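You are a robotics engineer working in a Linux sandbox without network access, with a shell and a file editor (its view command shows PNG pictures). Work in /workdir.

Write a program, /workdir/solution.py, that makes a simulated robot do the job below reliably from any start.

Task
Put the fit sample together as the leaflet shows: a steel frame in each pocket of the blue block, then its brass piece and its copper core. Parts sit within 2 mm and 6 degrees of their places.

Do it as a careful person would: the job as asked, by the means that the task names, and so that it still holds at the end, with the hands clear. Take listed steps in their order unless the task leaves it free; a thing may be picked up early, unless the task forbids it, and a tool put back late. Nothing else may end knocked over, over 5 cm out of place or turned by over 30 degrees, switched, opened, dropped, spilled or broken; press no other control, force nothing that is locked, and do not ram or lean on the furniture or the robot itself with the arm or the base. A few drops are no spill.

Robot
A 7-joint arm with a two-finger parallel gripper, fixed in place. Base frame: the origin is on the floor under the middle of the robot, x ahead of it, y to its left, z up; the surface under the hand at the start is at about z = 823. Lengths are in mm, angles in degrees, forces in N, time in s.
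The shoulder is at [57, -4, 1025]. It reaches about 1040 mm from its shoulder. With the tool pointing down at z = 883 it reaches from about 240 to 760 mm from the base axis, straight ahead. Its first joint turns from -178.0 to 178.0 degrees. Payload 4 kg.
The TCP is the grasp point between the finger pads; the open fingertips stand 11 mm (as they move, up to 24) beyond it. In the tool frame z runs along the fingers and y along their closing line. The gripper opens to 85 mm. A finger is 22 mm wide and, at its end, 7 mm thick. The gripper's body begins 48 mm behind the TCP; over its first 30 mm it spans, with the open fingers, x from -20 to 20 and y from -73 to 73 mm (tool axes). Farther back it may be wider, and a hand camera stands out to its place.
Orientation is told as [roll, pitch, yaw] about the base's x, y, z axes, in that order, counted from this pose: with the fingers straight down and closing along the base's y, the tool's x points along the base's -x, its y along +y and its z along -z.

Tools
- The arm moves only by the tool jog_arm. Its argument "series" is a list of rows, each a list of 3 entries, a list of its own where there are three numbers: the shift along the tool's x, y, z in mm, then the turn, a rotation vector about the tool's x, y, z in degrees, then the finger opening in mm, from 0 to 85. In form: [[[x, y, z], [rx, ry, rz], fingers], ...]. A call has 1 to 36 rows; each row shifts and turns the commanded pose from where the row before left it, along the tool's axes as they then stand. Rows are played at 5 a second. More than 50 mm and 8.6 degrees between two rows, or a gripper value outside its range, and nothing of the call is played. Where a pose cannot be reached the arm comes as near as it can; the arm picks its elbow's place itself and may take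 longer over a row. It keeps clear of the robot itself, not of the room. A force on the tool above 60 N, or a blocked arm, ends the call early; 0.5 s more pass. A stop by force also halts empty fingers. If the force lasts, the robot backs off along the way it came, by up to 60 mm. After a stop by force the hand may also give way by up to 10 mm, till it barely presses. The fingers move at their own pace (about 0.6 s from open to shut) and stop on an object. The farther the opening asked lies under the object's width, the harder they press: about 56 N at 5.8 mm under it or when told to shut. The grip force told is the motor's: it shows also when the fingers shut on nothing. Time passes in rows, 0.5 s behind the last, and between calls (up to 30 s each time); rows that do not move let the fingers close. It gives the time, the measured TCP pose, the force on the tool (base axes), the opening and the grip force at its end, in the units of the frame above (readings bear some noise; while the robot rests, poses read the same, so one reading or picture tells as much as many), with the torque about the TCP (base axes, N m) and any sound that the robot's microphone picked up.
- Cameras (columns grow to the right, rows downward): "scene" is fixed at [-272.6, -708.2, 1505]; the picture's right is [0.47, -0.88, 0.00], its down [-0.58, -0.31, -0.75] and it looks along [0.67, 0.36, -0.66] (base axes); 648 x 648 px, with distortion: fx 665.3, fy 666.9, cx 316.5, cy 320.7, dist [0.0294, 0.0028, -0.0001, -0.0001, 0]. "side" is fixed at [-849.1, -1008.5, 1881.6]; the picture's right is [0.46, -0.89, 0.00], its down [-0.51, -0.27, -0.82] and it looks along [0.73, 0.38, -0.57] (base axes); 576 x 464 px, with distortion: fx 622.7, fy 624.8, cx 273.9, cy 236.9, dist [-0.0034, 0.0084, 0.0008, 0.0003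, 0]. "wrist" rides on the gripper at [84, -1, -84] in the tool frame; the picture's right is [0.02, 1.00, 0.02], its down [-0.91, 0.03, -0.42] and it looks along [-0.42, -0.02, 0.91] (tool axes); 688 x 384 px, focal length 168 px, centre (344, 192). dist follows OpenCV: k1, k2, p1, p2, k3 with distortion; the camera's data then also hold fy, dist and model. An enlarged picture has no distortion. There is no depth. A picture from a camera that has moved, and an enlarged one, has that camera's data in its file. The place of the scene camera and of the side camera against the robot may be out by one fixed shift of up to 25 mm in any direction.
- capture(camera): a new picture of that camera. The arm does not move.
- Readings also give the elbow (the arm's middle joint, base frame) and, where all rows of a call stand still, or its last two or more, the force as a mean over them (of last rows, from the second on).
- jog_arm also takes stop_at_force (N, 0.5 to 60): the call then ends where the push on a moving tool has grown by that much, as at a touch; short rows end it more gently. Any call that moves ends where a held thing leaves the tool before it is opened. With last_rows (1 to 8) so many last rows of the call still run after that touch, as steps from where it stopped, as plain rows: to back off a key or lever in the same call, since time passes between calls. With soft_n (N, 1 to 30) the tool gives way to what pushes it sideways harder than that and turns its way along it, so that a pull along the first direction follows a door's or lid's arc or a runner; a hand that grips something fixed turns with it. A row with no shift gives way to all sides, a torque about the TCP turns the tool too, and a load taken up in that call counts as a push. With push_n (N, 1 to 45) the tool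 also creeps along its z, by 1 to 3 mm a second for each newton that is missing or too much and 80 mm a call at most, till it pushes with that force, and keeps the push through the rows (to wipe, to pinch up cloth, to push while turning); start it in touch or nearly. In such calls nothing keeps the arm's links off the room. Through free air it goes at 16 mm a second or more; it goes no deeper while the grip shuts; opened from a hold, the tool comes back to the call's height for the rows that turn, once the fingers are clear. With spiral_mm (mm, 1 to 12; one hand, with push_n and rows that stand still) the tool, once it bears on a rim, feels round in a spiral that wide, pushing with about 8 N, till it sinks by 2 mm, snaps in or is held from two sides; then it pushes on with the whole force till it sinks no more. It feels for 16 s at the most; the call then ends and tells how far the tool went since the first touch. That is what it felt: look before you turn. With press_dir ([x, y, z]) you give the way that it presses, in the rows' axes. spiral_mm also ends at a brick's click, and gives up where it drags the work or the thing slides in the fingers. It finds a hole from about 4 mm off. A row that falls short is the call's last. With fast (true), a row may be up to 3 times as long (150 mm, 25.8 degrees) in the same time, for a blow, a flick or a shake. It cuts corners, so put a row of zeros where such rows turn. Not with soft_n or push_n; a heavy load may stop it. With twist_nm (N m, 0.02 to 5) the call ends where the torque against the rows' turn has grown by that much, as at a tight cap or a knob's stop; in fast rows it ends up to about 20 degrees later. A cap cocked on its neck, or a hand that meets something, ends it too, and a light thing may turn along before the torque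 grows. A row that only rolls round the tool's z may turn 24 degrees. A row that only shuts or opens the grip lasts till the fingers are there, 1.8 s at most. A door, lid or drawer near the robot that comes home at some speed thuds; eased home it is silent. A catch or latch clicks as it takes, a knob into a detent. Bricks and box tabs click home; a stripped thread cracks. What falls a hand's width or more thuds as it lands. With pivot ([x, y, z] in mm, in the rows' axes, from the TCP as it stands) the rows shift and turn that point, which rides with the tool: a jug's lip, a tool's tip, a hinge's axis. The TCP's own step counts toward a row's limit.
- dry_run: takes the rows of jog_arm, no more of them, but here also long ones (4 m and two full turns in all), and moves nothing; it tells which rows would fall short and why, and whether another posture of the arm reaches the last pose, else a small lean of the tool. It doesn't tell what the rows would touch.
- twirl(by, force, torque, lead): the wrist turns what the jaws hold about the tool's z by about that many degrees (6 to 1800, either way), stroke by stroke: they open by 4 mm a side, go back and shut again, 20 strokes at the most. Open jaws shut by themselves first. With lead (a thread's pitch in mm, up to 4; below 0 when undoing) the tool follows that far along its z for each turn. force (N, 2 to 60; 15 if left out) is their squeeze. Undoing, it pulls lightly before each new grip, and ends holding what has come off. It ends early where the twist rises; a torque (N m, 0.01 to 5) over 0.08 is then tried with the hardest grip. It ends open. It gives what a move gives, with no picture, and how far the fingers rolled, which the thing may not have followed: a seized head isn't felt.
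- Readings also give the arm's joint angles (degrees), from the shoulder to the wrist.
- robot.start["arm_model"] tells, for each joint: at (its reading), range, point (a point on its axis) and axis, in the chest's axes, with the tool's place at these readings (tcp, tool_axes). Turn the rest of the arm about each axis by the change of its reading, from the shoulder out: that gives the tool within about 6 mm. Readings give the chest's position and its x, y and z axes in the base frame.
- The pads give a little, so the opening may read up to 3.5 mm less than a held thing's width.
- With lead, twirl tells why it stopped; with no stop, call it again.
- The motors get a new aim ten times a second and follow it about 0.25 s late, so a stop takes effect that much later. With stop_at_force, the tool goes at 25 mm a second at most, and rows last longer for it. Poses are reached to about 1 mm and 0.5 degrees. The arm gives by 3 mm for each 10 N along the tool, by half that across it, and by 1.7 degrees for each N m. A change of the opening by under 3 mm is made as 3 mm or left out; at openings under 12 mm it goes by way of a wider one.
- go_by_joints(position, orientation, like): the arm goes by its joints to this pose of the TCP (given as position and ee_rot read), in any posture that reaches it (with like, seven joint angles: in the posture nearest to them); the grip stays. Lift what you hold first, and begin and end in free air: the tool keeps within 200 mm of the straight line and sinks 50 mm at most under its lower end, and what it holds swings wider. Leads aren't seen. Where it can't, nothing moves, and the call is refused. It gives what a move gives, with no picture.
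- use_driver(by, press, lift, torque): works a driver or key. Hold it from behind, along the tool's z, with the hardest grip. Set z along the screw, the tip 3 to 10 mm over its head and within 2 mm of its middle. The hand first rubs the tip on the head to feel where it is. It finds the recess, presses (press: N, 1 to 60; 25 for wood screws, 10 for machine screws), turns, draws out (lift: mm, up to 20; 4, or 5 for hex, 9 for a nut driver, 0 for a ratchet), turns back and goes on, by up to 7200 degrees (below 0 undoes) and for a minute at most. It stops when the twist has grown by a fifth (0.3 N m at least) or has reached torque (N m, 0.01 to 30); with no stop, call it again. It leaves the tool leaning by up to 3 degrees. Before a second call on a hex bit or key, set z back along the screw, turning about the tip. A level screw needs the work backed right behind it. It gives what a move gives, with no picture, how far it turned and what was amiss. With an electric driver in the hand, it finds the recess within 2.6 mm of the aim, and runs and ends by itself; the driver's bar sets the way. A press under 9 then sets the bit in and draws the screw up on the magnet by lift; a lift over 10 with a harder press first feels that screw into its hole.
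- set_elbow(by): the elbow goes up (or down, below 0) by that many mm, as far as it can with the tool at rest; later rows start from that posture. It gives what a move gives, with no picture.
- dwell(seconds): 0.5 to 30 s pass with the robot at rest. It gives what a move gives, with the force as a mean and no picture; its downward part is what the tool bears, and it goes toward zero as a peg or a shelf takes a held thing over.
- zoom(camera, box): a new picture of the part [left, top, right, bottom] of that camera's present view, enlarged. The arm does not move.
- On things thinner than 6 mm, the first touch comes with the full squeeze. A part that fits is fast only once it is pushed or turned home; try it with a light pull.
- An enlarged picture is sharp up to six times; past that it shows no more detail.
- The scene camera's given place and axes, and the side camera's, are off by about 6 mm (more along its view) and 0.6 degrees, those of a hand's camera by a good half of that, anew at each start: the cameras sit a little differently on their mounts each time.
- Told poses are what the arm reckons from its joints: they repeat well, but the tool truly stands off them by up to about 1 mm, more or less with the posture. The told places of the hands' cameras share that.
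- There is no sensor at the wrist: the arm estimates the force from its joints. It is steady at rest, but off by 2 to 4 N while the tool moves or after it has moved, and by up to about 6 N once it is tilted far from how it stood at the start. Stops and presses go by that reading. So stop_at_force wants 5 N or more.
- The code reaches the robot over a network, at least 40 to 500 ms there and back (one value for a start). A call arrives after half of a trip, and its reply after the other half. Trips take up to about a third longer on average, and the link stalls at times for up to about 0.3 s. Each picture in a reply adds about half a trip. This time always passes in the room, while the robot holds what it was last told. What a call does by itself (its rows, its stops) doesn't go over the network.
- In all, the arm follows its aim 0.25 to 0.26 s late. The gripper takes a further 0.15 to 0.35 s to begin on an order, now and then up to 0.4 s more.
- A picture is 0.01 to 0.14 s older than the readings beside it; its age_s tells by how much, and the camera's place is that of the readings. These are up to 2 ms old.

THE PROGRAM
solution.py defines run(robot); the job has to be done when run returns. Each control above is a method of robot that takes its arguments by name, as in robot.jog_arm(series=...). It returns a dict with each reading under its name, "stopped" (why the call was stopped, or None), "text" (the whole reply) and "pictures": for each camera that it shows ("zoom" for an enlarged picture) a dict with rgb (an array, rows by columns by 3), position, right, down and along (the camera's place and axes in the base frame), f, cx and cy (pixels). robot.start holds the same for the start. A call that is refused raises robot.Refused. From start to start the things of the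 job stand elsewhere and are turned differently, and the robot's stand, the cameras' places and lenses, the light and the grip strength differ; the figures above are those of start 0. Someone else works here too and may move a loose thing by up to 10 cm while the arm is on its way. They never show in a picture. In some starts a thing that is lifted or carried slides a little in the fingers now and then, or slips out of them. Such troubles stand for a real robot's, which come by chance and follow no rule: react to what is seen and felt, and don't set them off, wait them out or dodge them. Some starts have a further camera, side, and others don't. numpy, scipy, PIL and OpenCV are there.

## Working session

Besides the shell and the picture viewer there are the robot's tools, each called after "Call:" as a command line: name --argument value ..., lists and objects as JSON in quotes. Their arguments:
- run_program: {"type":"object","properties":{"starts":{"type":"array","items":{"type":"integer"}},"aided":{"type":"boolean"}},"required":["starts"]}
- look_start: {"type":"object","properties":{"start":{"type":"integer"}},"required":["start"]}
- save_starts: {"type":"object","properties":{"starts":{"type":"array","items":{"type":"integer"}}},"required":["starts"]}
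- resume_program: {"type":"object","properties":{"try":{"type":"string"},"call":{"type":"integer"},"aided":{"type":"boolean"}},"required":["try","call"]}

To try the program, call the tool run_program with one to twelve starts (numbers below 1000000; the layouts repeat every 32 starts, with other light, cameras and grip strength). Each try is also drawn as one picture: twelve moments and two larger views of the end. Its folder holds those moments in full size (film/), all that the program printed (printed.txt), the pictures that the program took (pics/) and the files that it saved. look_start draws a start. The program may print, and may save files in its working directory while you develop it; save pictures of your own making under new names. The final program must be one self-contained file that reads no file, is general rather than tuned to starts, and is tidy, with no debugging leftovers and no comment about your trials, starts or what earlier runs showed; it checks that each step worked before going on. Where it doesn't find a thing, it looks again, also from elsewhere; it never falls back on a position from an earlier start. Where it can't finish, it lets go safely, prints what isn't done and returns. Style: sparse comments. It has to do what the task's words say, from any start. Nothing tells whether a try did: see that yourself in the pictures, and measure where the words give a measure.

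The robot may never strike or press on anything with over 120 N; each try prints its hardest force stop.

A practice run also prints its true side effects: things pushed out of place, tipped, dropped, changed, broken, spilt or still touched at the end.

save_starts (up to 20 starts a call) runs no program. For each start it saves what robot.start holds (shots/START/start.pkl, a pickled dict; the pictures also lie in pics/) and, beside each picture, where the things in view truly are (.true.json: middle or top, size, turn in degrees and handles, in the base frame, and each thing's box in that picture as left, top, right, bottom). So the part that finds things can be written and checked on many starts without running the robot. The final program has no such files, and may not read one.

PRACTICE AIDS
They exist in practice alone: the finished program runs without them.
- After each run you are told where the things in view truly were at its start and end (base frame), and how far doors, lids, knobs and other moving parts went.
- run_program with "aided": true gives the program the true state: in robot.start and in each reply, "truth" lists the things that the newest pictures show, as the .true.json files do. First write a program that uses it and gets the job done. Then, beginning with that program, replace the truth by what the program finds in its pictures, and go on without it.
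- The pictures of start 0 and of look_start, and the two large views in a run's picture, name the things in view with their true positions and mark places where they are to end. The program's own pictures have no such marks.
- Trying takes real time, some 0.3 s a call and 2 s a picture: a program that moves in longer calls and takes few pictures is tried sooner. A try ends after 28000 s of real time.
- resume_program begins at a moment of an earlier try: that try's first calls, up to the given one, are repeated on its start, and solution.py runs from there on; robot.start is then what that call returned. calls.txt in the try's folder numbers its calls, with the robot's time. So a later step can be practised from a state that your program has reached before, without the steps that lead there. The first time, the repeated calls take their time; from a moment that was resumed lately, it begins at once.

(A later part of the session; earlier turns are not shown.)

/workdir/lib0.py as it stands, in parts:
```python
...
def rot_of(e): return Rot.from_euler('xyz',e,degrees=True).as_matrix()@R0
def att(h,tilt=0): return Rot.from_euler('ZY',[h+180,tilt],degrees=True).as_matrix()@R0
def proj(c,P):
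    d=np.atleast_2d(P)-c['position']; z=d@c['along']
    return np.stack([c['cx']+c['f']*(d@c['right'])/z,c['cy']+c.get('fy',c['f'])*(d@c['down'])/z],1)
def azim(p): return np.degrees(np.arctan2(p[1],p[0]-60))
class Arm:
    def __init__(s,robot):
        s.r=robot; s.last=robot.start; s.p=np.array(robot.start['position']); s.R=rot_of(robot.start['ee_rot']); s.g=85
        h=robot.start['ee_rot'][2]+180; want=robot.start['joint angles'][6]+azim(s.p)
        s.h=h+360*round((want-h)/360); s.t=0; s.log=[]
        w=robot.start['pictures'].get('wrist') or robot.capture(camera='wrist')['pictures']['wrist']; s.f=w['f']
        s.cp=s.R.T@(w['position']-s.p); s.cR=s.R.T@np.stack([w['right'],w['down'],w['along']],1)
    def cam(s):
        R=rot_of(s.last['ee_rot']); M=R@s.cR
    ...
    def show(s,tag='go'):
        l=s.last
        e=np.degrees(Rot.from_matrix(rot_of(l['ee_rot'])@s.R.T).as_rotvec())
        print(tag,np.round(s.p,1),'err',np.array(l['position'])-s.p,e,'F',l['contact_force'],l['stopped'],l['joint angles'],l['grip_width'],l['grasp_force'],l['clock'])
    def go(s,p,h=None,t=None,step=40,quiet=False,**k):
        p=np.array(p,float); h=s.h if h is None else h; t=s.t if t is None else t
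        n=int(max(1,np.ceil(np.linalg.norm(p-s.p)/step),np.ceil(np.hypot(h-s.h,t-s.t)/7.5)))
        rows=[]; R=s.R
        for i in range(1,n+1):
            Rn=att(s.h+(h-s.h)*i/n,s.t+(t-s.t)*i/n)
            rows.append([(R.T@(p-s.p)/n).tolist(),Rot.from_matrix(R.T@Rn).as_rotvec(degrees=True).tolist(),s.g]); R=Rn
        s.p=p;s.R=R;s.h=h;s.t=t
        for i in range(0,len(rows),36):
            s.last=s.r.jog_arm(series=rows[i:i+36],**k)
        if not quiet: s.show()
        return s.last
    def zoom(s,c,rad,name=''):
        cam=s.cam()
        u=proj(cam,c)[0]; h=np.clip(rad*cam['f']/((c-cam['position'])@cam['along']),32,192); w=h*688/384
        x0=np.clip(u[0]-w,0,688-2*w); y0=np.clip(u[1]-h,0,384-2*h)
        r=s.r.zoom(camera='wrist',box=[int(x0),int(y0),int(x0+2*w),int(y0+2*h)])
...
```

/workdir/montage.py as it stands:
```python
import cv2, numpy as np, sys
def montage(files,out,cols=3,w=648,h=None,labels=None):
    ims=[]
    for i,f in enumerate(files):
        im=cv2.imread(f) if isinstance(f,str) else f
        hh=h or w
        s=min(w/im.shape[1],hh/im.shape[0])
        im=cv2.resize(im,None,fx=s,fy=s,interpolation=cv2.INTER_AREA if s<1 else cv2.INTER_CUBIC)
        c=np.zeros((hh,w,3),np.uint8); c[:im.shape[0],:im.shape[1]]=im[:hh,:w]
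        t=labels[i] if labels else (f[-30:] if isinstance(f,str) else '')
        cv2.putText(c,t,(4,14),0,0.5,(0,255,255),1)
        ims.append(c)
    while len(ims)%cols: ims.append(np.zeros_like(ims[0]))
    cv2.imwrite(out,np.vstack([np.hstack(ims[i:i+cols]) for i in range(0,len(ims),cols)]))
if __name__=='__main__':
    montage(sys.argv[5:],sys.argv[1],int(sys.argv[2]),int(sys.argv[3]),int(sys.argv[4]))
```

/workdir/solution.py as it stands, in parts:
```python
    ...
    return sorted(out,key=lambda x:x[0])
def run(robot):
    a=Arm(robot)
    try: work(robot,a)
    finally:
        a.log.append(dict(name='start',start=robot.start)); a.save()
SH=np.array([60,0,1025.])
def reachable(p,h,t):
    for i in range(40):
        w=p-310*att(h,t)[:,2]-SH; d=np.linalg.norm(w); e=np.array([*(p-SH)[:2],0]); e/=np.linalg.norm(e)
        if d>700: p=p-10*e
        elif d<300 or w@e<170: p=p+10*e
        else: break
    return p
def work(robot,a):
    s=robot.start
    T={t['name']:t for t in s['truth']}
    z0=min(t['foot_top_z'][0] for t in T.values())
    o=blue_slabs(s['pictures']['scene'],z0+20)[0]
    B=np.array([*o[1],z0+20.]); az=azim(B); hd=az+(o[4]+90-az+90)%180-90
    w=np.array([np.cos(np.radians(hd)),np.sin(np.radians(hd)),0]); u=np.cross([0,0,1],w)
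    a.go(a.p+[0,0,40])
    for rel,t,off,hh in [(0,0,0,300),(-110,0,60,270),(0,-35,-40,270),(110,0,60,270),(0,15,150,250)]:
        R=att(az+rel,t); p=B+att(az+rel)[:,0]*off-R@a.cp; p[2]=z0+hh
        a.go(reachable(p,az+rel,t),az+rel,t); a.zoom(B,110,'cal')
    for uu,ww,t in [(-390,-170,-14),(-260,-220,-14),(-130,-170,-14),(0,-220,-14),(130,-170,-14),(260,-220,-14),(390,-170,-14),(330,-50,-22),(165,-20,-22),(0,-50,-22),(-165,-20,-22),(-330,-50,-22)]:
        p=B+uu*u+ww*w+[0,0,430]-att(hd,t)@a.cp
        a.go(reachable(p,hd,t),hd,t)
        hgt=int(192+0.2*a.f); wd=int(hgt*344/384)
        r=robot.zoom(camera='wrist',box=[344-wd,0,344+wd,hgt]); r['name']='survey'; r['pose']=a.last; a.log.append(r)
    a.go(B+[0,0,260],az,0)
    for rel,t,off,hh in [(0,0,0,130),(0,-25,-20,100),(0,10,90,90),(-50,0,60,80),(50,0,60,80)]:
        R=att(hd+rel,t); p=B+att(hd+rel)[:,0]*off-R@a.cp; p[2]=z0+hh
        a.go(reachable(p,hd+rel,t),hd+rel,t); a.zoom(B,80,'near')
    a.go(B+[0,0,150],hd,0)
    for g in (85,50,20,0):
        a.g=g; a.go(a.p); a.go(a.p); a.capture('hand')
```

Call:
run_program --starts '[0,1,2,4]' --aided true

```text
start 0: the program ran to its end; ended at 73 s after 59 calls; force stops 0; side effects: none; picture: runs/006_start0/film.png
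truly, at the start (base frame, mm): square frame middle [463.0, -451.0, 838.0], turned 135.0 degrees; cross piece middle [298.0, -672.0, 844.0], turned 43.0 degrees; square core middle [622.0, -147.0, 851.0], turned 44.0 degrees; hexagon frame middle [163.0, -481.0, 838.0], turned 143.0 degrees; splined piece middle [499.0, -286.0, 844.0], turned -52.0 degrees; hexagon core middle [259.0, -575.0, 851.0], turned 160.0 degrees; oblong frame middle [358.0, -303.0, 838.0], turned -136.0 degrees; waisted piece middle [32.0, -520.0, 844.0], turned -153.0 degrees; oblong core middle [453.0, -515.0, 851.0], turned -97.0 degrees; filter carton middle [448.0, -105.0, 902.0], turned -143.0 degrees
truly, at the end (base frame, mm): square frame middle [463.0, -451.0, 838.0], turned 135.0 degrees; cross piece middle [298.0, -672.0, 844.0], turned 43.0 degrees; square core middle [622.0, -147.0, 851.0], turned 44.0 degrees; hexagon frame middle [163.0, -481.0, 838.0], turned 143.0 degrees; splined piece middle [499.0, -286.0, 844.0], turned -52.0 degrees; hexagon core middle [259.0, -575.0, 851.0], turned 160.0 degrees; oblong frame middle [358.0, -303.0, 838.0], turned -136.0 degrees; waisted piece middle [32.0, -520.0, 844.0], turned -153.0 degrees; oblong core middle [453.0, -515.0, 851.0], turned -97.0 degrees; filter carton middle [448.0, -105.0, 902.0], turned -143.0 degrees; leaflet middle [700.0, -591.0, 966.0], turned -131.0 degrees
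6 -18.68] [-6.46 -5.98 -1.52] F [0.0, 0.2, -0.3] None [-65.9, 7.6, -5.1, 70.0, 3.0, 115.4, 11.3] 85.1 0.1 45.3
go [  29.6 -408.9 1227.1] err [ 31.79 114.73 -28.78] [-6.46 -5.98 -1.52] F [-1.2, 0.4, -0.4] None [-78.7, 5.8, 5.0, 73.8, 6.8, 111.5, 35.1] 85.1 0.1 46.8
go [ 377. -401. 1103.] err [42.2 93.6  9.6] [-6.31 -5.89 -1.16] F [-0.9, 0.2, 1.0] None [-49.2, 16.1, -13.0, 76.3, 5.3, 79.4, -16.5] 85.1 0.1 50.3
go [ 321.3 -338.9  953. ] err [60.83 77.17 -1.3 ] [-6.55 -6.19 -1.56] F [0.1, 0.0, 1.2] None [-50.1, 15.4, -14.8, 108.8, 7.7, 47.7, -19.3] 85.1 0.1 52.7
go [ 290.2 -303.1  923. ] err [64.9  74.42 -8.6 ] [-6.59 -5.99 -1.2 ] F [-1.0, -1.2, -0.3] None [-50.3, 29.6, -14.7, 96.5, 3.4, 70.4, -15.2] 85.1 0.0 54.2
go [ 390.6 -418.7  913. ] err [61.87 72.76 15.1 ] [-6.52 -5.92 -1.22] F [0.6, 0.3, 1.9] None [-46.3, 24.7, -9.2, 102.2, 12.6, 35.5, -20.8] 85.1 0.1 56.7
go [ 379.4 -377.6  903. ] err [63.81 71.03  8.5 ] [-6.31 -6.   -1.38] F [-0.9, 0.6, 1.3] None [-36.8, 26.7, 1.6, 99.0, 0.9, 45.8, -62.7] 85.1 0.0 59.0
go [ 353.6 -402.7  903. ] err [63.33 71.81  8.7 ] [-6.35 -6.04 -1.53] F [-1.0, 0.6, 0.7] None [-60.0, 28.8, -25.4, 99.2, 18.2, 47.1, 26.1] 85.1 0.0 62.7
go [ 377. -401.  993.] err [53.9 81.7 10.3] [-6.44 -6.01 -1.17] F [-0.6, 1.9, 1.0] None [-50.2, 21.5, -14.2, 89.4, 7.6, 61.3, -16.1] 85.1 0.0 64.8
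go [ 377. -401.  993.] err [53.9 81.7 10.8] [-6.38 -6.08 -1.26] F [-0.5, 2.0, 1.0] None [-50.2, 21.4, -14.3, 89.4, 7.6, 61.3, -16.1] 85.1 0.1 65.6
go [ 377. -401.  993.] err [53.9 81.7 10.7] [-6.38 -6.08 -1.26] F [-0.4, 2.1, 1.1] None [-50.2, 21.4, -14.3, 89.4, 7.6, 61.3, -16.1] 85.1 0.0 66.4
go [ 377. -401.  993.] err [53.9 81.7 10.7] [-6.38 -6.08 -1.26] F [-0.4, 2.2, 1.1] None [-50.2, 21.4, -14.3, 89.4, 7.6, 61.3, -16.1] 50.4 0.0 67.8
go [ 377. -401.  993.] err [53.9 81.7 10.7] [-6.38 -6.08 -1.26] F [-0.4, 2.2, 1.0] None [-50.2, 21.4, -14.3, 89.4, 7.6, 61.3, -16.1] 50.4 0.0 68.5
go [ 377. -401.  993.] err [53.9 81.7 10.7] [-6.38 -6.08 -1.26] F [-0.4, 2.1, 1.0] None [-50.2, 21.4, -14.3, 89.4, 7.6, 61.3, -16.1] 20.3 0.1 69.9
go [ 377. -401.  993.] err [53.9 81.7 10.7] [-6.38 -6.08 -1.26] F [-0.4, 2.1, 1.0] None [-50.2, 21.4, -14.3, 89.4, 7.6, 61.3, -16.1] 20.3 0.1 70.7
go [ 377. -401.  993.] err [53.9 81.7 10.7] [-6.38 -6.08 -1.26] F [-0.4, 2.1, 1.1] None [-50.2, 21.4, -14.3, 89.4, 7.6, 61.3, -16.1] 0.0 41.3 72.2
go [ 377. -401.  993.] err [53.9 81.7 10.7] [-6.38 -6.08 -1.26] F [-0.5, 2.1, 1.1] None [-50.2, 21.4, -14.3, 89.4, 7.6, 61.3, -16.1] 0.0 41.7 73.0

start 1: the program ran to its end; ended at 79 s after 59 calls; force stops 0; side effects: none; picture: runs/006_start1/film.png
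truly, at the start (base frame, mm): square frame middle [297.0, -256.0, 725.0], turned 138.0 degrees; cross piece middle [596.0, -314.0, 730.0], turned 118.0 degrees; square core middle [377.0, -549.0, 736.0], turned 25.0 degrees; hexagon frame middle [523.0, -334.0, 725.0], turned -34.0 degrees; splined piece middle [390.0, -466.0, 730.0], turned 167.0 degrees; hexagon core middle [181.0, -562.0, 736.0], turned 96.0 degrees; oblong frame middle [-8.0, -640.0, 725.0], turned -26.0 degrees; waisted piece middle [163.0, -409.0, 730.0], turned 52.0 degrees; oblong core middle [158.0, -480.0, 736.0], turned 97.0 degrees
truly, at the end (base frame, mm): square frame middle [297.0, -256.0, 725.0], turned 138.0 degrees; cross piece middle [596.0, -314.0, 730.0], turned 118.0 degrees; square core middle [377.0, -549.0, 736.0], turned 25.0 degrees; hexagon frame middle [523.0, -334.0, 725.0], turned -34.0 degrees; splined piece middle [390.0, -466.0, 730.0], turned 167.0 degrees; hexagon core middle [181.0, -562.0, 736.0], turned 96.0 degrees; oblong frame middle [-8.0, -640.0, 725.0], turned -26.0 degrees; waisted piece middle [163.0, -409.0, 730.0], turned 52.0 degrees; oblong core middle [158.0, -480.0, 736.0], turned 97.0 degrees; filter carton middle [812.0, -314.0, 782.0], turned 123.0 degrees
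.0 46.0
go [  15.7 -505.2 1113.3] err [282.89 305.21  -3.21] [-1.22 -0.65  0.08] F [0.3, -0.7, -0.3] None [-175.4, -42.0, -82.3, 79.5, -27.0, 117.4, 47.5] 85.3 0.1 47.8
go [ 345. -422.  992.] err [282.9 304.1  -1.5] [-1.33 -0.54  0.26] F [-0.6, -1.3, -0.6] None [-164.9, -58.3, -95.4, 58.7, -59.3, 100.5, -10.3] 85.3 0.1 51.7
go [ 287.6 -370.4  842. ] err [284.64 301.32  -3.2 ] [-0.9 -0.4  0.3] F [-0.3, 0.7, -1.0] None [-152.0, -64.9, -99.8, 87.8, -64.1, 81.0, 14.1] 85.3 0.1 54.2
go [ 251.8 -338.2  812. ] err [284.71 300.31  -4.5 ] [-1.21 -0.39  0.39] F [-0.6, 0.3, 0.0] None [-164.7, -70.0, -110.4, 73.3, -59.7, 101.1, 9.7] 85.3 0.0 56.1
go [ 366.1 -441.1  802. ] err [284.48 300.85  -2.1 ] [-1.03 -0.42  0.21] F [-0.6, 0.3, 0.2] None [-159.1, -71.5, -102.0, 79.8, -71.8, 71.3, 14.3] 85.3 0.1 59.0
go [ 345.5 -404.8  792. ] err [284.5  300.41  -2.9 ] [-1.31 -0.16  0.3 ] F [0.3, 0.5, 0.1] None [-160.1, -74.3, -100.0, 74.8, -71.5, 83.7, -39.0] 85.3 0.1 61.5
go [ 328.  -424.5  792. ] err [284.22 300.79  -2.9 ] [-1.12 -0.66  0.19] F [0.3, 1.2, -0.6] None [-162.9, -67.7, -110.0, 78.9, -63.4, 75.0, 62.8] 85.3 0.1 66.2
go [ 345. -422.  882.] err [284.  303.2  -1.4] [-1.32 -0.42 -0.01] F [0.4, -0.5, 0.4] None [-162.6, -65.1, -100.0, 69.8, -62.8, 88.6, 8.1] 85.3 0.1 68.8
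go [ 345. -422.  882.] err [284.3 303.2  -2. ] [-1.26 -0.35  0.19] F [0.4, -0.5, 0.3] None [-162.6, -65.1, -100.0, 69.8, -62.8, 88.6, 8.3] 85.3 0.2 69.7
go [ 345. -422.  882.] err [284.3 303.3  -1.9] [-1.26 -0.35  0.19] F [0.4, -0.6, 0.3] None [-162.6, -65.1, -100.0, 69.8, -62.8, 88.6, 8.3] 85.3 0.0 70.7
go [ 345. -422.  882.] err [284.3 303.3  -1.9] [-1.26 -0.35  0.19] F [0.4, -0.6, 0.3] None [-162.6, -65.1, -100.0, 69.8, -62.8, 88.6, 8.3] 50.4 0.1 72.4
go [ 345. -422.  882.] err [284.3 303.3  -1.9] [-1.26 -0.35  0.19] F [0.4, -0.6, 0.3] None [-162.6, -65.1, -100.0, 69.8, -62.8, 88.6, 8.3] 50.4 0.1 73.4
go [ 345. -422.  882.] err [284.3 303.3  -1.9] [-1.26 -0.35  0.19] F [0.4, -0.6, 0.3] None [-162.6, -65.1, -100.0, 69.8, -62.8, 88.6, 8.3] 20.4 0.2 75.1
go [ 345. -422.  882.] err [284.3 303.3  -1.9] [-1.26 -0.35  0.19] F [0.4, -0.6, 0.3] None [-162.6, -65.1, -100.0, 69.8, -62.8, 88.6, 8.3] 20.4 0.1 76.1
go [ 345. -422.  882.] err [284.3 303.3  -1.9] [-1.26 -0.35  0.19] F [0.4, -0.6, 0.3] None [-162.6, -65.1, -100.0, 69.8, -62.8, 88.6, 8.3] 0.0 25.4 77.8
go [ 345. -422.  882.] err [284.3 303.3  -1.9] [-1.26 -0.35  0.19] F [0.4, -0.6, 0.3] None [-162.6, -65.1, -100.0, 69.8, -62.8, 88.6, 8.3] 0.0 24.7 78.7

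start 2: the program ran to its end; ended at 84 s after 59 calls; force stops 0; side effects: none; picture: runs/006_start2/film.png
truly, at the start (base frame, mm): square frame middle [556.0, -352.0, 627.0], turned -148.0 degrees; cross piece middle [390.0, -585.0, 632.0], turned -139.0 degrees; square core middle [359.0, -512.0, 637.0], turned 32.0 degrees; hexagon frame middle [514.0, -159.0, 627.0], turned 16.0 degrees; splined piece middle [124.0, -424.0, 632.0], turned -74.0 degrees; hexagon core middle [600.0, -62.0, 637.0], turned -27.0 degrees; oblong frame middle [273.0, -252.0, 627.0], turned 142.0 degrees; waisted piece middle [478.0, -377.0, 632.0], turned -70.0 degrees; oblong core middle [536.0, -260.0, 637.0], turned 168.0 degrees; filter carton middle [486.0, 96.0, 688.0], turned -81.0 degrees; way oil bottle middle [388.0, -55.0, 708.0], turned 106.0 degrees
truly, at the end (base frame, mm): square frame middle [556.0, -352.0, 627.0], turned -148.0 degrees; cross piece middle [390.0, -585.0, 632.0], turned -139.0 degrees; square core middle [359.0, -512.0, 637.0], turned 32.0 degrees; hexagon frame middle [514.0, -159.0, 627.0], turned 16.0 degrees; splined piece middle [124.0, -424.0, 632.0], turned -74.0 degrees; hexagon core middle [600.0, -62.0, 637.0], turned -27.0 degrees; oblong frame middle [273.0, -252.0, 627.0], turned 142.0 degrees; waisted piece middle [478.0, -377.0, 632.0], turned -70.0 degrees; oblong core middle [536.0, -260.0, 637.0], turned 168.0 degrees; way oil bottle middle [388.0, -55.0, 708.0], turned 106.0 degrees; leaflet middle [648.0, -504.0, 731.0], turned -134.0 degrees; large round billet middle [218.0, -622.0, 683.0], turned 162.0 degrees; filter carton middle [486.0, 96.0, 688.0], turned -81.0 degrees
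 [-0.3, 1.4, 2.2] None [-91.3, 33.2, -50.0, 82.3, 26.9, 98.3, 3.7] 85.0 0.0 51.5
go [  71.2 -465.  1020.5] err [-0.02  0.45  1.47] [ 0.07 -0.05 -0.24] F [1.9, 0.1, 1.5] None [-100.7, 41.0, -45.2, 66.5, 36.8, 103.1, 24.0] 85.0 0.1 53.6
go [ 386. -290.  896.] err [0.9 1.2 0. ] [-0.25  0.62  0.06] F [-1.6, -2.9, 1.3] None [-72.0, 35.7, -47.4, 100.0, 30.8, 58.5, -28.6] 85.0 0.1 56.8
go [ 325.4 -241.7  746. ] err [0.18 0.03 0.9 ] [-0.1  0.2 -0.1] F [-0.4, -2.4, -1.1] None [-65.6, 44.0, -32.9, 122.5, 52.2, 28.7, -44.1] 85.0 0.1 58.6
go [ 287.6 -214.3  716. ] err [-0.35 -0.91  0.7 ] [-0.09  0.19  0.08] F [1.9, 1.2, 2.4] None [-64.6, 58.5, -36.1, 106.3, 37.5, 56.4, -30.3] 85.0 0.1 61.2
go [ 410.5 -303.5  706. ] err [ 0.14 -0.48  0.8 ] [-0.24  0.17 -0.15] F [0.3, -0.2, 2.6] None [-56.5, 50.3, -21.8, 113.3, 62.9, 17.6, -52.9] 85.0 0.0 63.7
go [ 388.2 -272.4  696. ] err [-0.22 -0.88  0.7 ] [ 0.01 -0.1  -0.2 ] F [-1.0, -3.1, 2.5] None [-53.3, 51.4, -19.6, 110.2, 38.2, 24.9, -80.9] 85.0 0.1 66.1
go [ 368.3 -290.9  696. ] err [-0.   -0.73  0.6 ] [-0.32  0.02 -0.1 ] F [0.0, 0.4, 1.1] None [-70.5, 58.7, -41.7, 110.2, 65.2, 39.0, 0.5] 85.0 0.0 70.1
go [ 386. -290.  786.] err [-0.2 -0.6  1. ] [-0.06 -0.08 -0.2 ] F [-1.6, -0.7, 0.5] None [-68.2, 45.9, -40.6, 106.7, 42.6, 43.6, -32.4] 85.0 0.0 72.8
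go [ 386. -290.  786.] err [-0.1 -0.6  1. ] [-0.06 -0.08 -0.1 ] F [-1.5, -0.6, 0.6] None [-68.2, 45.9, -40.6, 106.7, 42.6, 43.7, -32.3] 85.0 0.0 73.8
go [ 386. -290.  786.] err [-0.1 -0.6  1. ] [-0.06 -0.08 -0.1 ] F [-1.5, -0.6, 0.7] None [-68.2, 45.9, -40.6, 106.7, 42.6, 43.7, -32.3] 85.0 0.0 74.8
go [ 386. -290.  786.] err [-0.1 -0.6  1. ] [-0.06 -0.08 -0.1 ] F [-1.5, -0.6, 0.7] None [-68.2, 45.9, -40.6, 106.7, 42.6, 43.7, -32.3] 50.4 0.0 76.5
go [ 386. -290.  786.] err [-0.1 -0.6  1. ] [-0.06 -0.08 -0.1 ] F [-1.6, -0.7, 0.6] None [-68.2, 45.9, -40.6, 106.7, 42.6, 43.7, -32.3] 50.4 0.0 77.5
go [ 386. -290.  786.] err [-0.1 -0.6  1. ] [-0.06 -0.08 -0.1 ] F [-1.5, -0.7, 0.7] None [-68.2, 45.9, -40.6, 106.7, 42.6, 43.7, -32.3] 20.3 0.2 79.4
go [ 386. -290.  786.] err [-0.1 -0.6  1. ] [-0.06 -0.08 -0.1 ] F [-1.6, -0.6, 0.7] None [-68.2, 45.9, -40.6, 106.7, 42.6, 43.7, -32.3] 20.3 0.1 80.4
go [ 386. -290.  786.] err [-0.1 -0.6  1. ] [-0.06 -0.08 -0.1 ] F [-1.5, -0.7, 0.7] None [-68.2, 45.9, -40.6, 106.7, 42.6, 43.7, -32.3] 0.0 58.2 82.1
go [ 386. -290.  786.] err [-0.2 -0.6  1. ] [-0.06 -0.08 -0.1 ] F [-1.4, -0.6, 0.7] None [-68.2, 45.9, -40.6, 106.7, 42.6, 43.7, -32.3] 0.0 58.5 83.1

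start 4: the program ran to its end; ended at 76 s after 59 calls; force stops 0; side effects: none; picture: runs/006_start4/film.png
truly, at the start (base frame, mm): square frame middle [152.0, -782.0, 668.0], turned 137.0 degrees; cross piece middle [488.0, -371.0, 673.0], turned -125.0 degrees; square core middle [224.0, -614.0, 679.0], turned 62.0 degrees; hexagon frame middle [539.0, -539.0, 668.0], turned 58.0 degrees; splined piece middle [596.0, -187.0, 673.0], turned 99.0 degrees; hexagon core middle [393.0, -693.0, 679.0], turned -17.0 degrees; oblong frame middle [134.0, -528.0, 668.0], turned 128.0 degrees; waisted piece middle [105.0, -614.0, 673.0], turned 122.0 degrees; oblong core middle [254.0, -504.0, 679.0], turned 57.0 degrees; mixing beaker middle [291.0, -296.0, 717.0], turned -20.0 degrees
truly, at the end (base frame, mm): square frame middle [152.0, -782.0, 668.0], turned 137.0 degrees; cross piece middle [488.0, -371.0, 673.0], turned -125.0 degrees; square core middle [224.0, -614.0, 679.0], turned 62.0 degrees; hexagon frame middle [539.0, -539.0, 668.0], turned 58.0 degrees; splined piece middle [596.0, -187.0, 673.0], turned 99.0 degrees; hexagon core middle [393.0, -693.0, 679.0], turned -17.0 degrees; oblong frame middle [134.0, -528.0, 668.0], turned 128.0 degrees; waisted piece middle [105.0, -614.0, 673.0], turned 122.0 degrees; oblong core middle [254.0, -504.0, 679.0], turned 57.0 degrees; mixing beaker middle [291.0, -296.0, 717.0], turned -20.0 degrees; leaflet middle [566.0, -851.0, 778.0], turned -153.0 degrees
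9.9] 85.1 0.1 44.5
go [ 158.2 -503.3 1059.6] err [ 1.4  -0.18  0.92] [0.15 0.14 0.  ] F [1.1, 1.0, 0.7] None [-75.7, 46.4, -8.1, 38.2, 15.6, 115.8, 26.4] 85.1 0.0 46.5
go [  32.3 -533.1 1059.6] err [1.66 0.43 1.12] [0.15 0.14 0.  ] F [-0.5, 1.6, 1.7] None [-87.6, 47.5, -8.4, 36.0, 20.2, 114.4, 39.6] 85.1 0.1 48.4
go [ 374. -536.  936.] err [ 3.1  0.8 -0.1] [-0.02  0.22  0.34] F [-1.2, 0.7, 1.0] None [-63.6, 48.9, -10.8, 52.3, 8.4, 79.5, -4.4] 85.1 0.0 51.6
go [ 319.3 -473.   786. ] err [ 1.35 -0.71 -0.4 ] [0.15 0.14 0.  ] F [-1.7, -0.4, 0.7] None [-69.0, 48.7, -13.4, 84.7, 13.5, 48.4, 3.9] 85.1 0.1 54.0
go [ 286.9 -438.2  756. ] err [ 1.3  -0.61  0.7 ] [-0.07 -0.07 -0.1 ] F [-1.2, 0.1, -0.3] None [-64.0, 62.1, -9.8, 65.1, 13.3, 78.4, 4.7] 85.1 0.0 55.8
go [ 391.5 -550.4  746. ] err [1.09 0.28 0.4 ] [0.07 0.07 0.  ] F [-1.5, 2.1, 2.2] None [-66.3, 57.7, -12.4, 73.5, 12.7, 40.4, 4.4] 85.1 0.2 57.8
go [ 379.8 -513.2  736. ] err [ 0.88 -0.31  0.3 ] [-0.09  0.11  0.1 ] F [-2.1, 0.0, 1.2] None [-57.8, 58.9, 0.5, 69.8, -0.4, 51.3, -38.6] 85.1 0.0 60.3
go [ 350.5 -534.2  736. ] err [ 1.08 -0.37  0.3 ] [-0.11  0.19  0.  ] F [0.0, 0.3, 0.4] None [-72.2, 61.9, -23.2, 68.3, 25.5, 54.7, 48.4] 85.1 0.1 64.1
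go [ 374. -536.  826.] err [1.3 0.  0.5] [-0.14  0.   -0.  ] F [-0.8, 1.8, 1.5] None [-65.7, 54.7, -13.7, 62.0, 12.5, 64.6, 5.3] 85.1 0.1 66.7
go [ 374. -536.  826.] err [1.3 0.  0.6] [-0.14  0.    0.2 ] F [-0.7, 1.6, 2.0] None [-65.7, 54.7, -13.8, 61.9, 12.5, 64.6, 5.4] 85.1 0.1 67.6
go [ 374. -536.  826.] err [1.3 0.  0.5] [-0.07  0.07  0.2 ] F [-0.7, 1.7, 2.0] None [-65.7, 54.7, -13.8, 61.9, 12.5, 64.6, 5.4] 85.1 0.1 68.5
go [ 374. -536.  826.] err [1.3 0.  0.6] [-0.14  0.    0.2 ] F [-0.7, 1.6, 1.9] None [-65.7, 54.7, -13.8, 61.9, 12.5, 64.6, 5.4] 49.9 0.1 70.2
go [ 374. -536.  826.] err [1.3 0.  0.6] [-0.14  0.    0.2 ] F [-0.7, 1.6, 1.9] None [-65.7, 54.7, -13.8, 61.9, 12.5, 64.6, 5.4] 49.9 0.0 71.1
go [ 374. -536.  826.] err [1.3 0.  0.6] [-0.14  0.    0.2 ] F [-0.7, 1.7, 2.0] None [-65.7, 54.7, -13.8, 61.9, 12.5, 64.6, 5.4] 20.0 0.1 72.7
go [ 374. -536.  826.] err [1.3 0.  0.6] [-0.14  0.    0.2 ] F [-0.7, 1.6, 1.9] None [-65.7, 54.7, -13.8, 61.9, 12.5, 64.6, 5.4] 20.0 0.1 73.5
go [ 374. -536.  826.] err [1.3 0.  0.6] [-0.14  0.    0.2 ] F [-0.7, 1.7, 2.0] None [-65.7, 54.7, -13.8, 61.9, 12.5, 64.6, 5.4] 0.0 50.2 75.2
go [ 374. -536.  826.] err [1.3 0.  0.6] [-0.14  0.    0.2 ] F [-0.8, 1.6, 1.9] None [-65.7, 54.7, -13.8, 61.9, 12.5, 64.6, 5.4] 0.0 50.0 76.1
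```

```bash
cd /workdir; python3 - <<'E'
s=open('lib0.py').read()
s=s.replace("print(tag,np","say(tag,np").replace("class Arm:","LOG=open('trace.txt','a') if __name__!='lib0' else None\ndef say(*a): print(*a,file=LOG,flush=True)\nclass Arm:")
s=s.replace("        if not quiet: s.show()\n","""        if not quiet: s.show()
        q=np.array(s.last['position']); Q=rot_of(s.last['ee_rot'])
        if np.linalg.norm(q-s.p)>2 or Rot.from_matrix(Q@s.R.T).magnitude()>0.015:
            if np.linalg.norm(q-s.p)>8: print('short',s.p,q,s.last['joint angles'])
            s.p=q; s.R=Q
""").replace("np.hypot(h-s.h,t-s.t)/7.5","np.hypot(h-s.h,t-s.t)/6.5")
s+='''
SH=np.array([60,0,1025.])
def posture(p,R):
    w=p-310*R[:,2]-SH; d=np.linalg.norm(w); a,b=420.8,314.4
    e=np.array([w[0],w[1],0]); e/=np.linalg.norm(e)
    if d>734 or d<200: return d,0,0,0
    j4=np.pi-np.arccos((a*a+b*b-d*d)/(2*a*b)); j2=np.arccos(w[2]/d)-np.arccos((a*a+d*d-b*b)/(2*a*d))
    f=e*np.sin(j2+j4)+[0,0,np.cos(j2+j4)]
    return d,np.degrees(j2),np.degrees(j4),np.degrees(np.arccos(f@R[:,2]))
def reachable(p,h,t):
    for i in range(40):
        d,j2,j4,j6=posture(p,att(h,t)); e=np.array([*(p-SH)[:2],0]); e/=np.linalg.norm(e)
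        if d>705: p=p-10*e
        elif j2<8 or j4>135: p=p+10*e
        elif j6>110: p=p-[0,0,5]
        else: break
    if i: say('moved',i)
    return p
'''
open('lib0.py','w').write(s)
t=open('solution.py').read()
t=t[t.index('def run(robot)'):]
t=t[:t.index('SH=np')]+t[t.index('def work'):]
t=t.replace('(0,-35,-40,270)','(0,35,-40,270)').replace('(0,15,150,250)','(0,-8,130,250)').replace(',-14)',',14)').replace(',-22)',',22)').replace('(0,-25,-20,100),(0,10,90,90)','(0,25,-20,100),(0,-10,90,90)')
open('collect.py','w').write(t)
open('solution.py','w').write(s+t)
E
```

```text
(no output)
```

Call:
run_program --starts '[0,1,2,3,4,12]' --aided true

```text
start 0: the program ran to its end; ended at 77 s after 59 calls; force stops 0; side effects: none; picture: runs/007_start0/film.png
truly, at the start (base frame, mm): square frame middle [463.0, -451.0, 838.0], turned 135.0 degrees; cross piece middle [298.0, -672.0, 844.0], turned 43.0 degrees; square core middle [622.0, -147.0, 851.0], turned 44.0 degrees; hexagon frame middle [163.0, -481.0, 838.0], turned 143.0 degrees; splined piece middle [499.0, -286.0, 844.0], turned -52.0 degrees; hexagon core middle [259.0, -575.0, 851.0], turned 160.0 degrees; oblong frame middle [358.0, -303.0, 838.0], turned -136.0 degrees; waisted piece middle [32.0, -520.0, 844.0], turned -153.0 degrees; oblong core middle [453.0, -515.0, 851.0], turned -97.0 degrees; filter carton middle [448.0, -105.0, 902.0], turned -143.0 degrees
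truly, at the end (base frame, mm): square frame middle [463.0, -451.0, 838.0], turned 135.0 degrees; cross piece middle [298.0, -672.0, 844.0], turned 43.0 degrees; square core middle [622.0, -147.0, 851.0], turned 44.0 degrees; hexagon frame middle [163.0, -481.0, 838.0], turned 143.0 degrees; splined piece middle [499.0, -286.0, 844.0], turned -52.0 degrees; hexagon core middle [259.0, -575.0, 851.0], turned 160.0 degrees; oblong frame middle [358.0, -303.0, 838.0], turned -136.0 degrees; waisted piece middle [32.0, -520.0, 844.0], turned -153.0 degrees; oblong core middle [453.0, -515.0, 851.0], turned -97.0 degrees; filter carton middle [448.0, -105.0, 902.0], turned -143.0 degrees; leaflet middle [700.0, -591.0, 966.0], turned -131.0 degrees

start 1: the program ran to its end; ended at 81 s after 59 calls; force stops 0; side effects: none; picture: runs/007_start1/film.png
truly, at the start (base frame, mm): square frame middle [297.0, -256.0, 725.0], turned 138.0 degrees; cross piece middle [596.0, -314.0, 730.0], turned 118.0 degrees; square core middle [377.0, -549.0, 736.0], turned 25.0 degrees; hexagon frame middle [523.0, -334.0, 725.0], turned -34.0 degrees; splined piece middle [390.0, -466.0, 730.0], turned 167.0 degrees; hexagon core middle [181.0, -562.0, 736.0], turned 96.0 degrees; oblong frame middle [-8.0, -640.0, 725.0], turned -26.0 degrees; waisted piece middle [163.0, -409.0, 730.0], turned 52.0 degrees; oblong core middle [158.0, -480.0, 736.0], turned 97.0 degrees
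truly, at the end (base frame, mm): square frame middle [297.0, -256.0, 725.0], turned 138.0 degrees; cross piece middle [596.0, -314.0, 730.0], turned 118.0 degrees; square core middle [377.0, -549.0, 736.0], turned 25.0 degrees; hexagon frame middle [523.0, -334.0, 725.0], turned -34.0 degrees; splined piece middle [390.0, -466.0, 730.0], turned 167.0 degrees; hexagon core middle [181.0, -562.0, 736.0], turned 96.0 degrees; oblong frame middle [-8.0, -640.0, 725.0], turned -26.0 degrees; waisted piece middle [163.0, -409.0, 730.0], turned 52.0 degrees; oblong core middle [158.0, -480.0, 736.0], turned 97.0 degrees; leaflet middle [561.0, -618.0, 823.0], turned -138.0 degrees

start 2: the program ran to its end; ended at 90 s after 59 calls; force stops 0; side effects: none; picture: runs/007_start2/film.png
truly, at the start (base frame, mm): square frame middle [556.0, -352.0, 627.0], turned -148.0 degrees; cross piece middle [390.0, -585.0, 632.0], turned -139.0 degrees; square core middle [359.0, -512.0, 637.0], turned 32.0 degrees; hexagon frame middle [514.0, -159.0, 627.0], turned 16.0 degrees; splined piece middle [124.0, -424.0, 632.0], turned -74.0 degrees; hexagon core middle [600.0, -62.0, 637.0], turned -27.0 degrees; oblong frame middle [273.0, -252.0, 627.0], turned 142.0 degrees; waisted piece middle [478.0, -377.0, 632.0], turned -70.0 degrees; oblong core middle [536.0, -260.0, 637.0], turned 168.0 degrees; filter carton middle [486.0, 96.0, 688.0], turned -81.0 degrees; way oil bottle middle [388.0, -55.0, 708.0], turned 106.0 degrees
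truly, at the end (base frame, mm): square frame middle [556.0, -352.0, 627.0], turned -148.0 degrees; cross piece middle [390.0, -585.0, 632.0], turned -139.0 degrees; square core middle [359.0, -512.0, 637.0], turned 32.0 degrees; hexagon frame middle [514.0, -159.0, 627.0], turned 16.0 degrees; splined piece middle [124.0, -424.0, 632.0], turned -74.0 degrees; hexagon core middle [600.0, -62.0, 637.0], turned -27.0 degrees; oblong frame middle [273.0, -252.0, 627.0], turned 142.0 degrees; waisted piece middle [478.0, -377.0, 632.0], turned -70.0 degrees; oblong core middle [536.0, -260.0, 637.0], turned 168.0 degrees; way oil bottle middle [388.0, -55.0, 708.0], turned 106.0 degrees; leaflet middle [648.0, -504.0, 731.0], turned -134.0 degrees; large round billet middle [218.0, -622.0, 683.0], turned 162.0 degrees; filter carton middle [486.0, 96.0, 688.0], turned -81.0 degrees

start 3: the program ran to its end; ended at 74 s after 59 calls; force stops 0; side effects: none; picture: runs/007_start3/film.png
truly, at the start (base frame, mm): square frame middle [294.0, -568.0, 646.0], turned 4.0 degrees; cross piece middle [495.0, -472.0, 651.0], turned 145.0 degrees; square core middle [625.0, -225.0, 657.0], turned -171.0 degrees; hexagon frame middle [566.0, -436.0, 646.0], turned 161.0 degrees; splined piece middle [628.0, -330.0, 651.0], turned 67.0 degrees; hexagon core middle [323.0, -347.0, 657.0], turned -46.0 degrees; oblong frame middle [371.0, -542.0, 646.0], turned -146.0 degrees; waisted piece middle [492.0, -549.0, 651.0], turned -100.0 degrees; oblong core middle [366.0, -333.0, 657.0], turned 105.0 degrees; large round billet middle [201.0, -430.0, 700.0], turned -157.0 degrees
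truly, at the end (base frame, mm): square frame middle [294.0, -568.0, 646.0], turned 4.0 degrees; cross piece middle [495.0, -472.0, 651.0], turned 145.0 degrees; square core middle [625.0, -225.0, 657.0], turned -171.0 degrees; hexagon frame middle [566.0, -436.0, 646.0], turned 161.0 degrees; splined piece middle [628.0, -330.0, 651.0], turned 67.0 degrees; hexagon core middle [323.0, -347.0, 657.0], turned -46.0 degrees; oblong frame middle [371.0, -542.0, 646.0], turned -146.0 degrees; waisted piece middle [492.0, -549.0, 651.0], turned -100.0 degrees; oblong core middle [366.0, -333.0, 657.0], turned 105.0 degrees; large round billet middle [201.0, -430.0, 700.0], turned -157.0 degrees; leaflet middle [617.0, -664.0, 744.0], turned -129.0 degrees; mixing beaker middle [836.0, -347.0, 695.0], turned -97.0 degrees

start 4: the program ran to its end; ended at 79 s after 59 calls; force stops 0; side effects: none; picture: runs/007_start4/film.png
truly, at the start (base frame, mm): square frame middle [152.0, -782.0, 668.0], turned 137.0 degrees; cross piece middle [488.0, -371.0, 673.0], turned -125.0 degrees; square core middle [224.0, -614.0, 679.0], turned 62.0 degrees; hexagon frame middle [539.0, -539.0, 668.0], turned 58.0 degrees; splined piece middle [596.0, -187.0, 673.0], turned 99.0 degrees; hexagon core middle [393.0, -693.0, 679.0], turned -17.0 degrees; oblong frame middle [134.0, -528.0, 668.0], turned 128.0 degrees; waisted piece middle [105.0, -614.0, 673.0], turned 122.0 degrees; oblong core middle [254.0, -504.0, 679.0], turned 57.0 degrees; mixing beaker middle [291.0, -296.0, 717.0], turned -20.0 degrees
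truly, at the end (base frame, mm): square frame middle [152.0, -782.0, 668.0], turned 137.0 degrees; cross piece middle [488.0, -371.0, 673.0], turned -125.0 degrees; square core middle [224.0, -614.0, 679.0], turned 62.0 degrees; hexagon frame middle [539.0, -539.0, 668.0], turned 58.0 degrees; splined piece middle [596.0, -187.0, 673.0], turned 99.0 degrees; hexagon core middle [393.0, -693.0, 679.0], turned -17.0 degrees; oblong frame middle [134.0, -528.0, 668.0], turned 128.0 degrees; waisted piece middle [105.0, -614.0, 673.0], turned 122.0 degrees; oblong core middle [254.0, -504.0, 679.0], turned 57.0 degrees; mixing beaker middle [291.0, -296.0, 717.0], turned -20.0 degrees; leaflet middle [566.0, -851.0, 778.0], turned -153.0 degrees

start 12: the program ran to its end; ended at 90 s after 59 calls; force stops 0; side effects: none; picture: runs/007_start12/film.png
truly, at the start (base frame, mm): square frame middle [256.0, -342.0, 920.0], turned 118.0 degrees; cross piece middle [516.0, -272.0, 927.0], turned -80.0 degrees; square core middle [569.0, -368.0, 934.0], turned 5.0 degrees; hexagon frame middle [66.0, -486.0, 920.0], turned -31.0 degrees; splined piece middle [374.0, -651.0, 927.0], turned -109.0 degrees; hexagon core middle [598.0, -419.0, 934.0], turned -177.0 degrees; oblong frame middle [454.0, -89.0, 920.0], turned 60.0 degrees; waisted piece middle [591.0, -303.0, 927.0], turned 115.0 degrees; oblong core middle [470.0, -474.0, 934.0], turned -72.0 degrees; filter carton middle [709.0, -109.0, 983.0], turned -75.0 degrees
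truly, at the end (base frame, mm): square frame middle [256.0, -342.0, 920.0], turned 118.0 degrees; cross piece middle [516.0, -272.0, 927.0], turned -80.0 degrees; square core middle [569.0, -368.0, 934.0], turned 5.0 degrees; hexagon frame middle [66.0, -486.0, 920.0], turned -31.0 degrees; splined piece middle [374.0, -651.0, 927.0], turned -109.0 degrees; hexagon core middle [598.0, -419.0, 934.0], turned -177.0 degrees; oblong frame middle [454.0, -89.0, 920.0], turned 60.0 degrees; waisted piece middle [591.0, -303.0, 927.0], turned 115.0 degrees; oblong core middle [470.0, -474.0, 934.0], turned -72.0 degrees; leaflet middle [590.0, -696.0, 1065.0], turned -138.0 degrees; filter carton middle [709.0, -109.0, 983.0], turned -75.0 degrees
```

```bash
cd /workdir; ls runs; grep -h moved runs/007_start12/trace.txt | tr '\n' ' '; echo; grep -h moved runs/007_start0/trace.txt | tr '\n' ' '; grep -o 'None \[[^]]*\]' runs/007_start12/trace.txt | head -20 | cut -c6- | tr '\n' ' ';  python3 -c "
import pickle,cv2
from montage import montage
L=pickle.load(open('runs/007_start2/log.pkl','rb'))[:-1]
L=[L[i] for i in (0,1,2,4,5,8,10,11,12,14,17,18,19,20,22,23,24,25)]
montage([list(r['pictures'].values())[0]['rgb'][...,::-1].copy() for r in L],'my/a.png',4,500,280,[r['name'] for r in L])
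"
```

```text
003_start0
004_start23
005_start1
006_start0
006_start1
006_start2
006_start4
007_start0
007_start1
007_start12
007_start2
007_start3
007_start4
moved 11 moved 10 moved 3 moved 4 moved 10 moved 20 moved 12 moved 7 moved 6 moved 2 
moved 9 moved 5 moved 12 moved 22 moved 15 moved 10 moved 2 moved 8 [-15.3, 2.0, 10.3, 73.2, -0.4, 104.8, -154.5] [-42.9, 17.5, 9.9, 56.6, -3.1, 106.2, 2.2] [-35.6, 31.0, 31.0, 43.4, -16.0, 108.5, -102.1] [-36.7, 8.6, 14.8, 84.3, -3.8, 52.2, 2.6] [-51.3, 28.1, 0.4, 45.7, -0.4, 106.0, 112.2] [-40.8, 35.4, 21.4, 44.4, -11.7, 109.6, 6.7] [-97.4, 25.0, 29.5, 40.5, -27.6, 111.8, 65.6] [-85.5, 9.5, 28.7, 58.8, -18.0, 106.5, 60.5] [-65.3, 8.4, 19.8, 59.7, -11.3, 101.2, 34.4] [-44.7, 8.9, 10.1, 58.9, -3.3, 98.8, 6.7] [-21.4, 8.6, -1.1, 59.1, 6.5, 99.9, -24.8] [0.1, 9.4, -10.9, 58.4, 14.0, 104.5, -53.3] [6.2, 20.7, -15.7, 43.4, 19.5, 110.2, -59.8] [-6.9, 19.7, -11.6, 48.4, 20.8, 97.1, -44.9] [-27.5, 8.4, -5.9, 63.2, 9.9, 88.4, -23.5] [-46.8, 8.1, 4.8, 63.7, -2.6, 86.5, 4.3] [-69.0, 10.5, 10.3, 60.8, -13.5, 90.1, 29.8] [-89.6, 24.0, 15.6, 42.0, -25.0, 100.9, 48.6] [-44.7, 28.5, 12.0, 43.6, -6.1, 108.1, 4.0] [-41.6, 17.2, 11.0, 88.5, -3.5, 74.5, 6.1] 
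```

View /workdir/my/a.png

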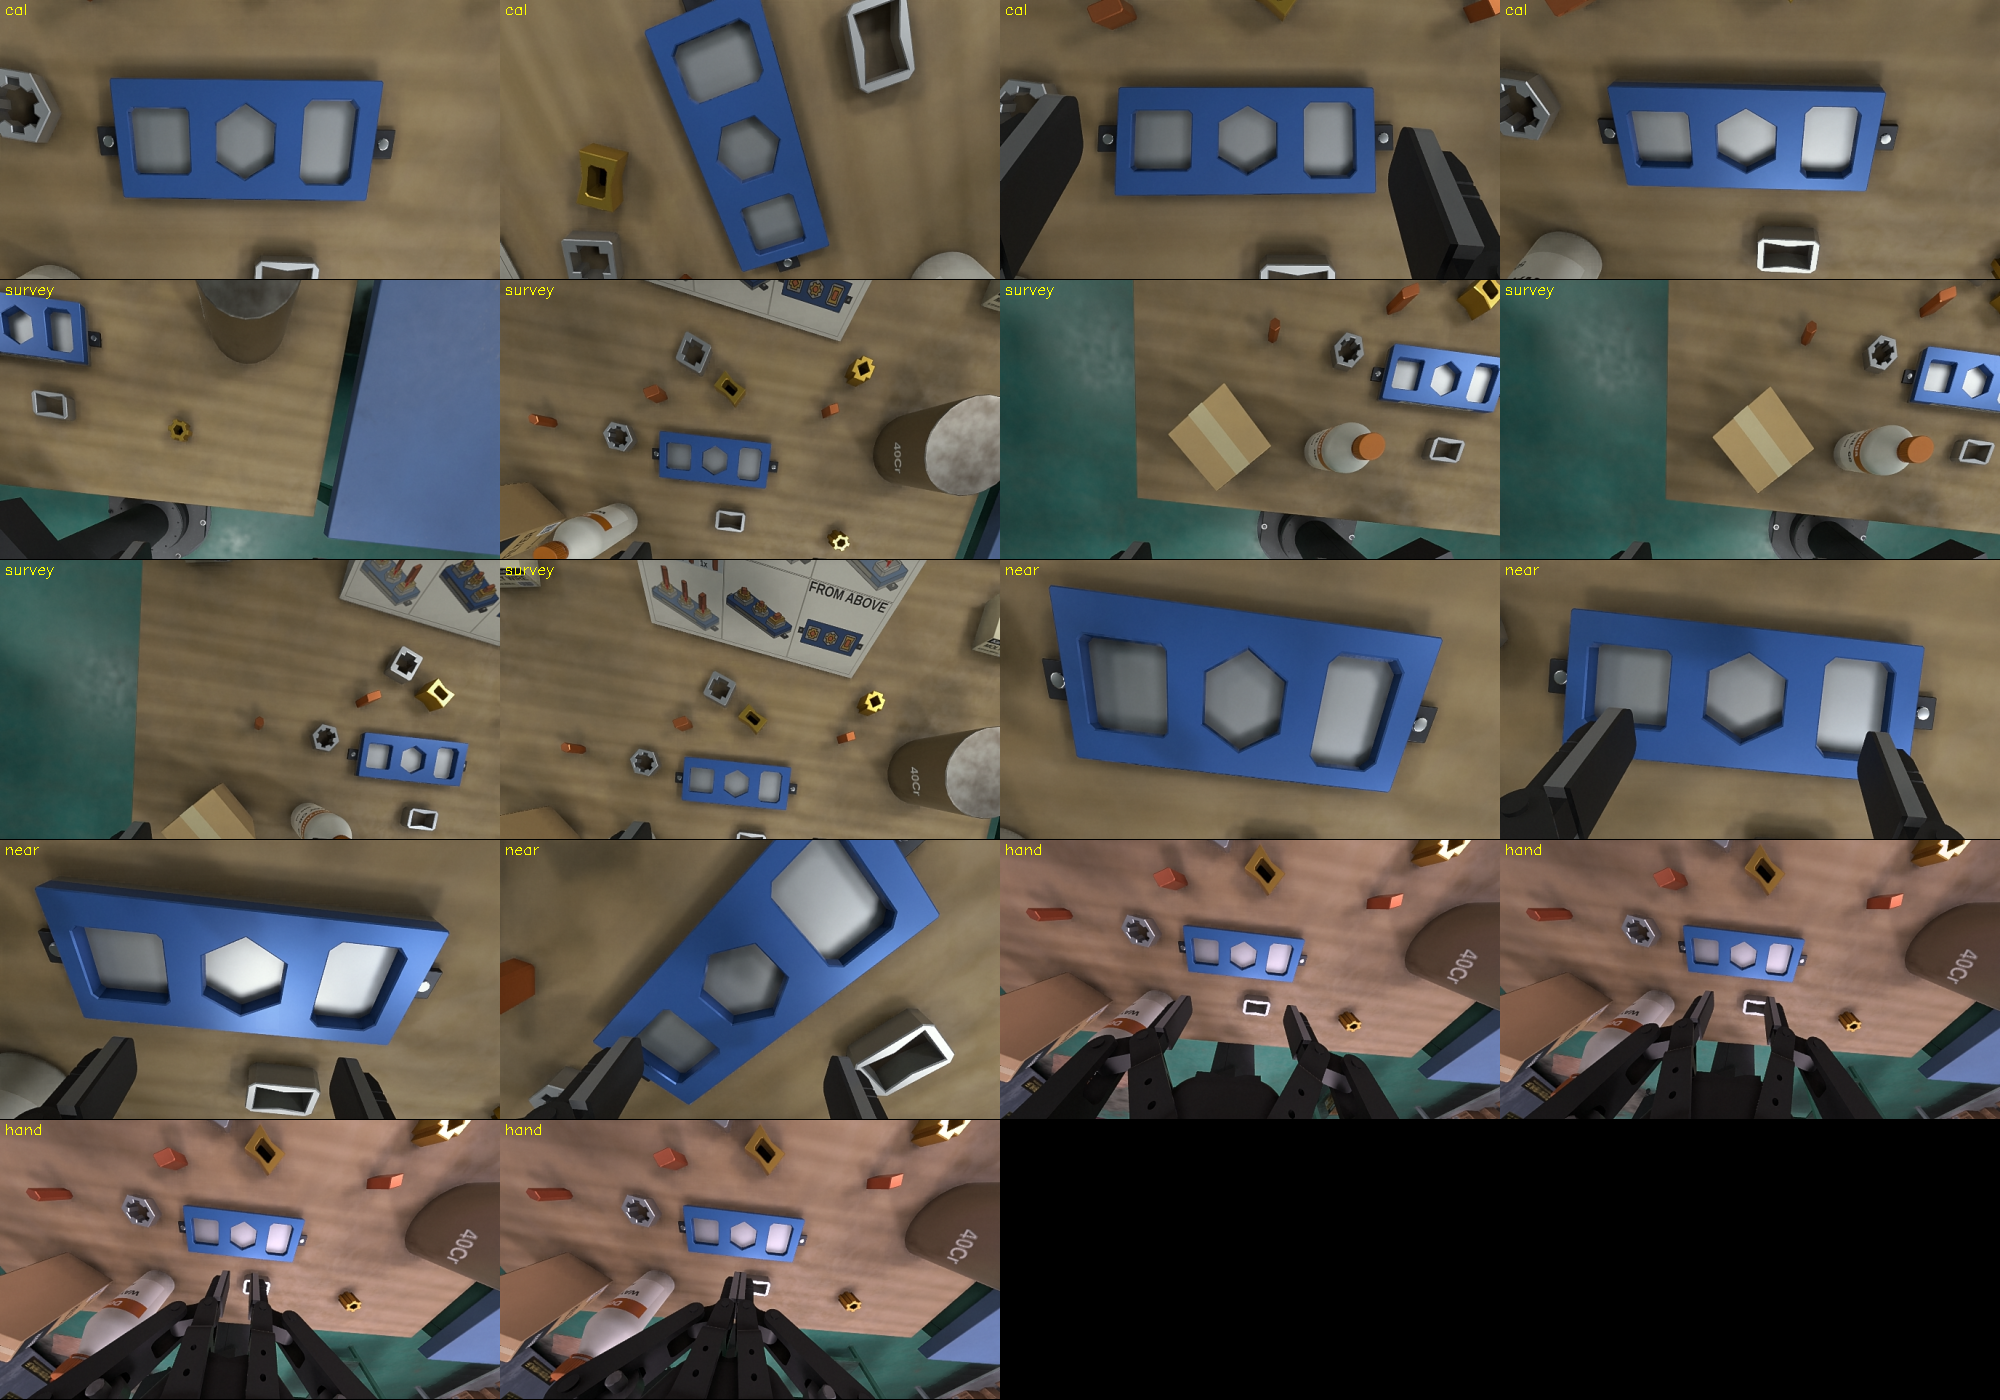

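```bash
cd /workdir; cat > rect.py <<'E'
from lib0 import *
L=pickle.load(open('runs/007_start0/log.pkl','rb'))
cam=L[17]['pictures']['zoom']; c=np.array([376,-401,846.]); k=5
X,Y=np.meshgrid((np.arange(1500)-750)/k,-(np.arange(600)-300)/k)
R=Rot.from_euler('z',41+180,degrees=True).as_matrix()
P=np.stack([X,Y,0*X],-1).reshape(-1,3)@R.T+c
u=proj(cam,P).reshape(600,1500,2).astype('f4')
im=cv2.remap(cam['rgb'][...,::-1],u[...,0],u[...,1],cv2.INTER_CUBIC)
im=(255*(im/255.)**0.6).astype('u1')
for v in range(-150,151,10):
    for w in range(-60,61,10):
        cv2.circle(im,(750+v*k,300+w*k),1,(0,0,255) if v%50==0 or w==0 else (255,255,0),-1)
cv2.imwrite('my/a.png',im)
E
python3 rect.py
```

```text
(no output)
```

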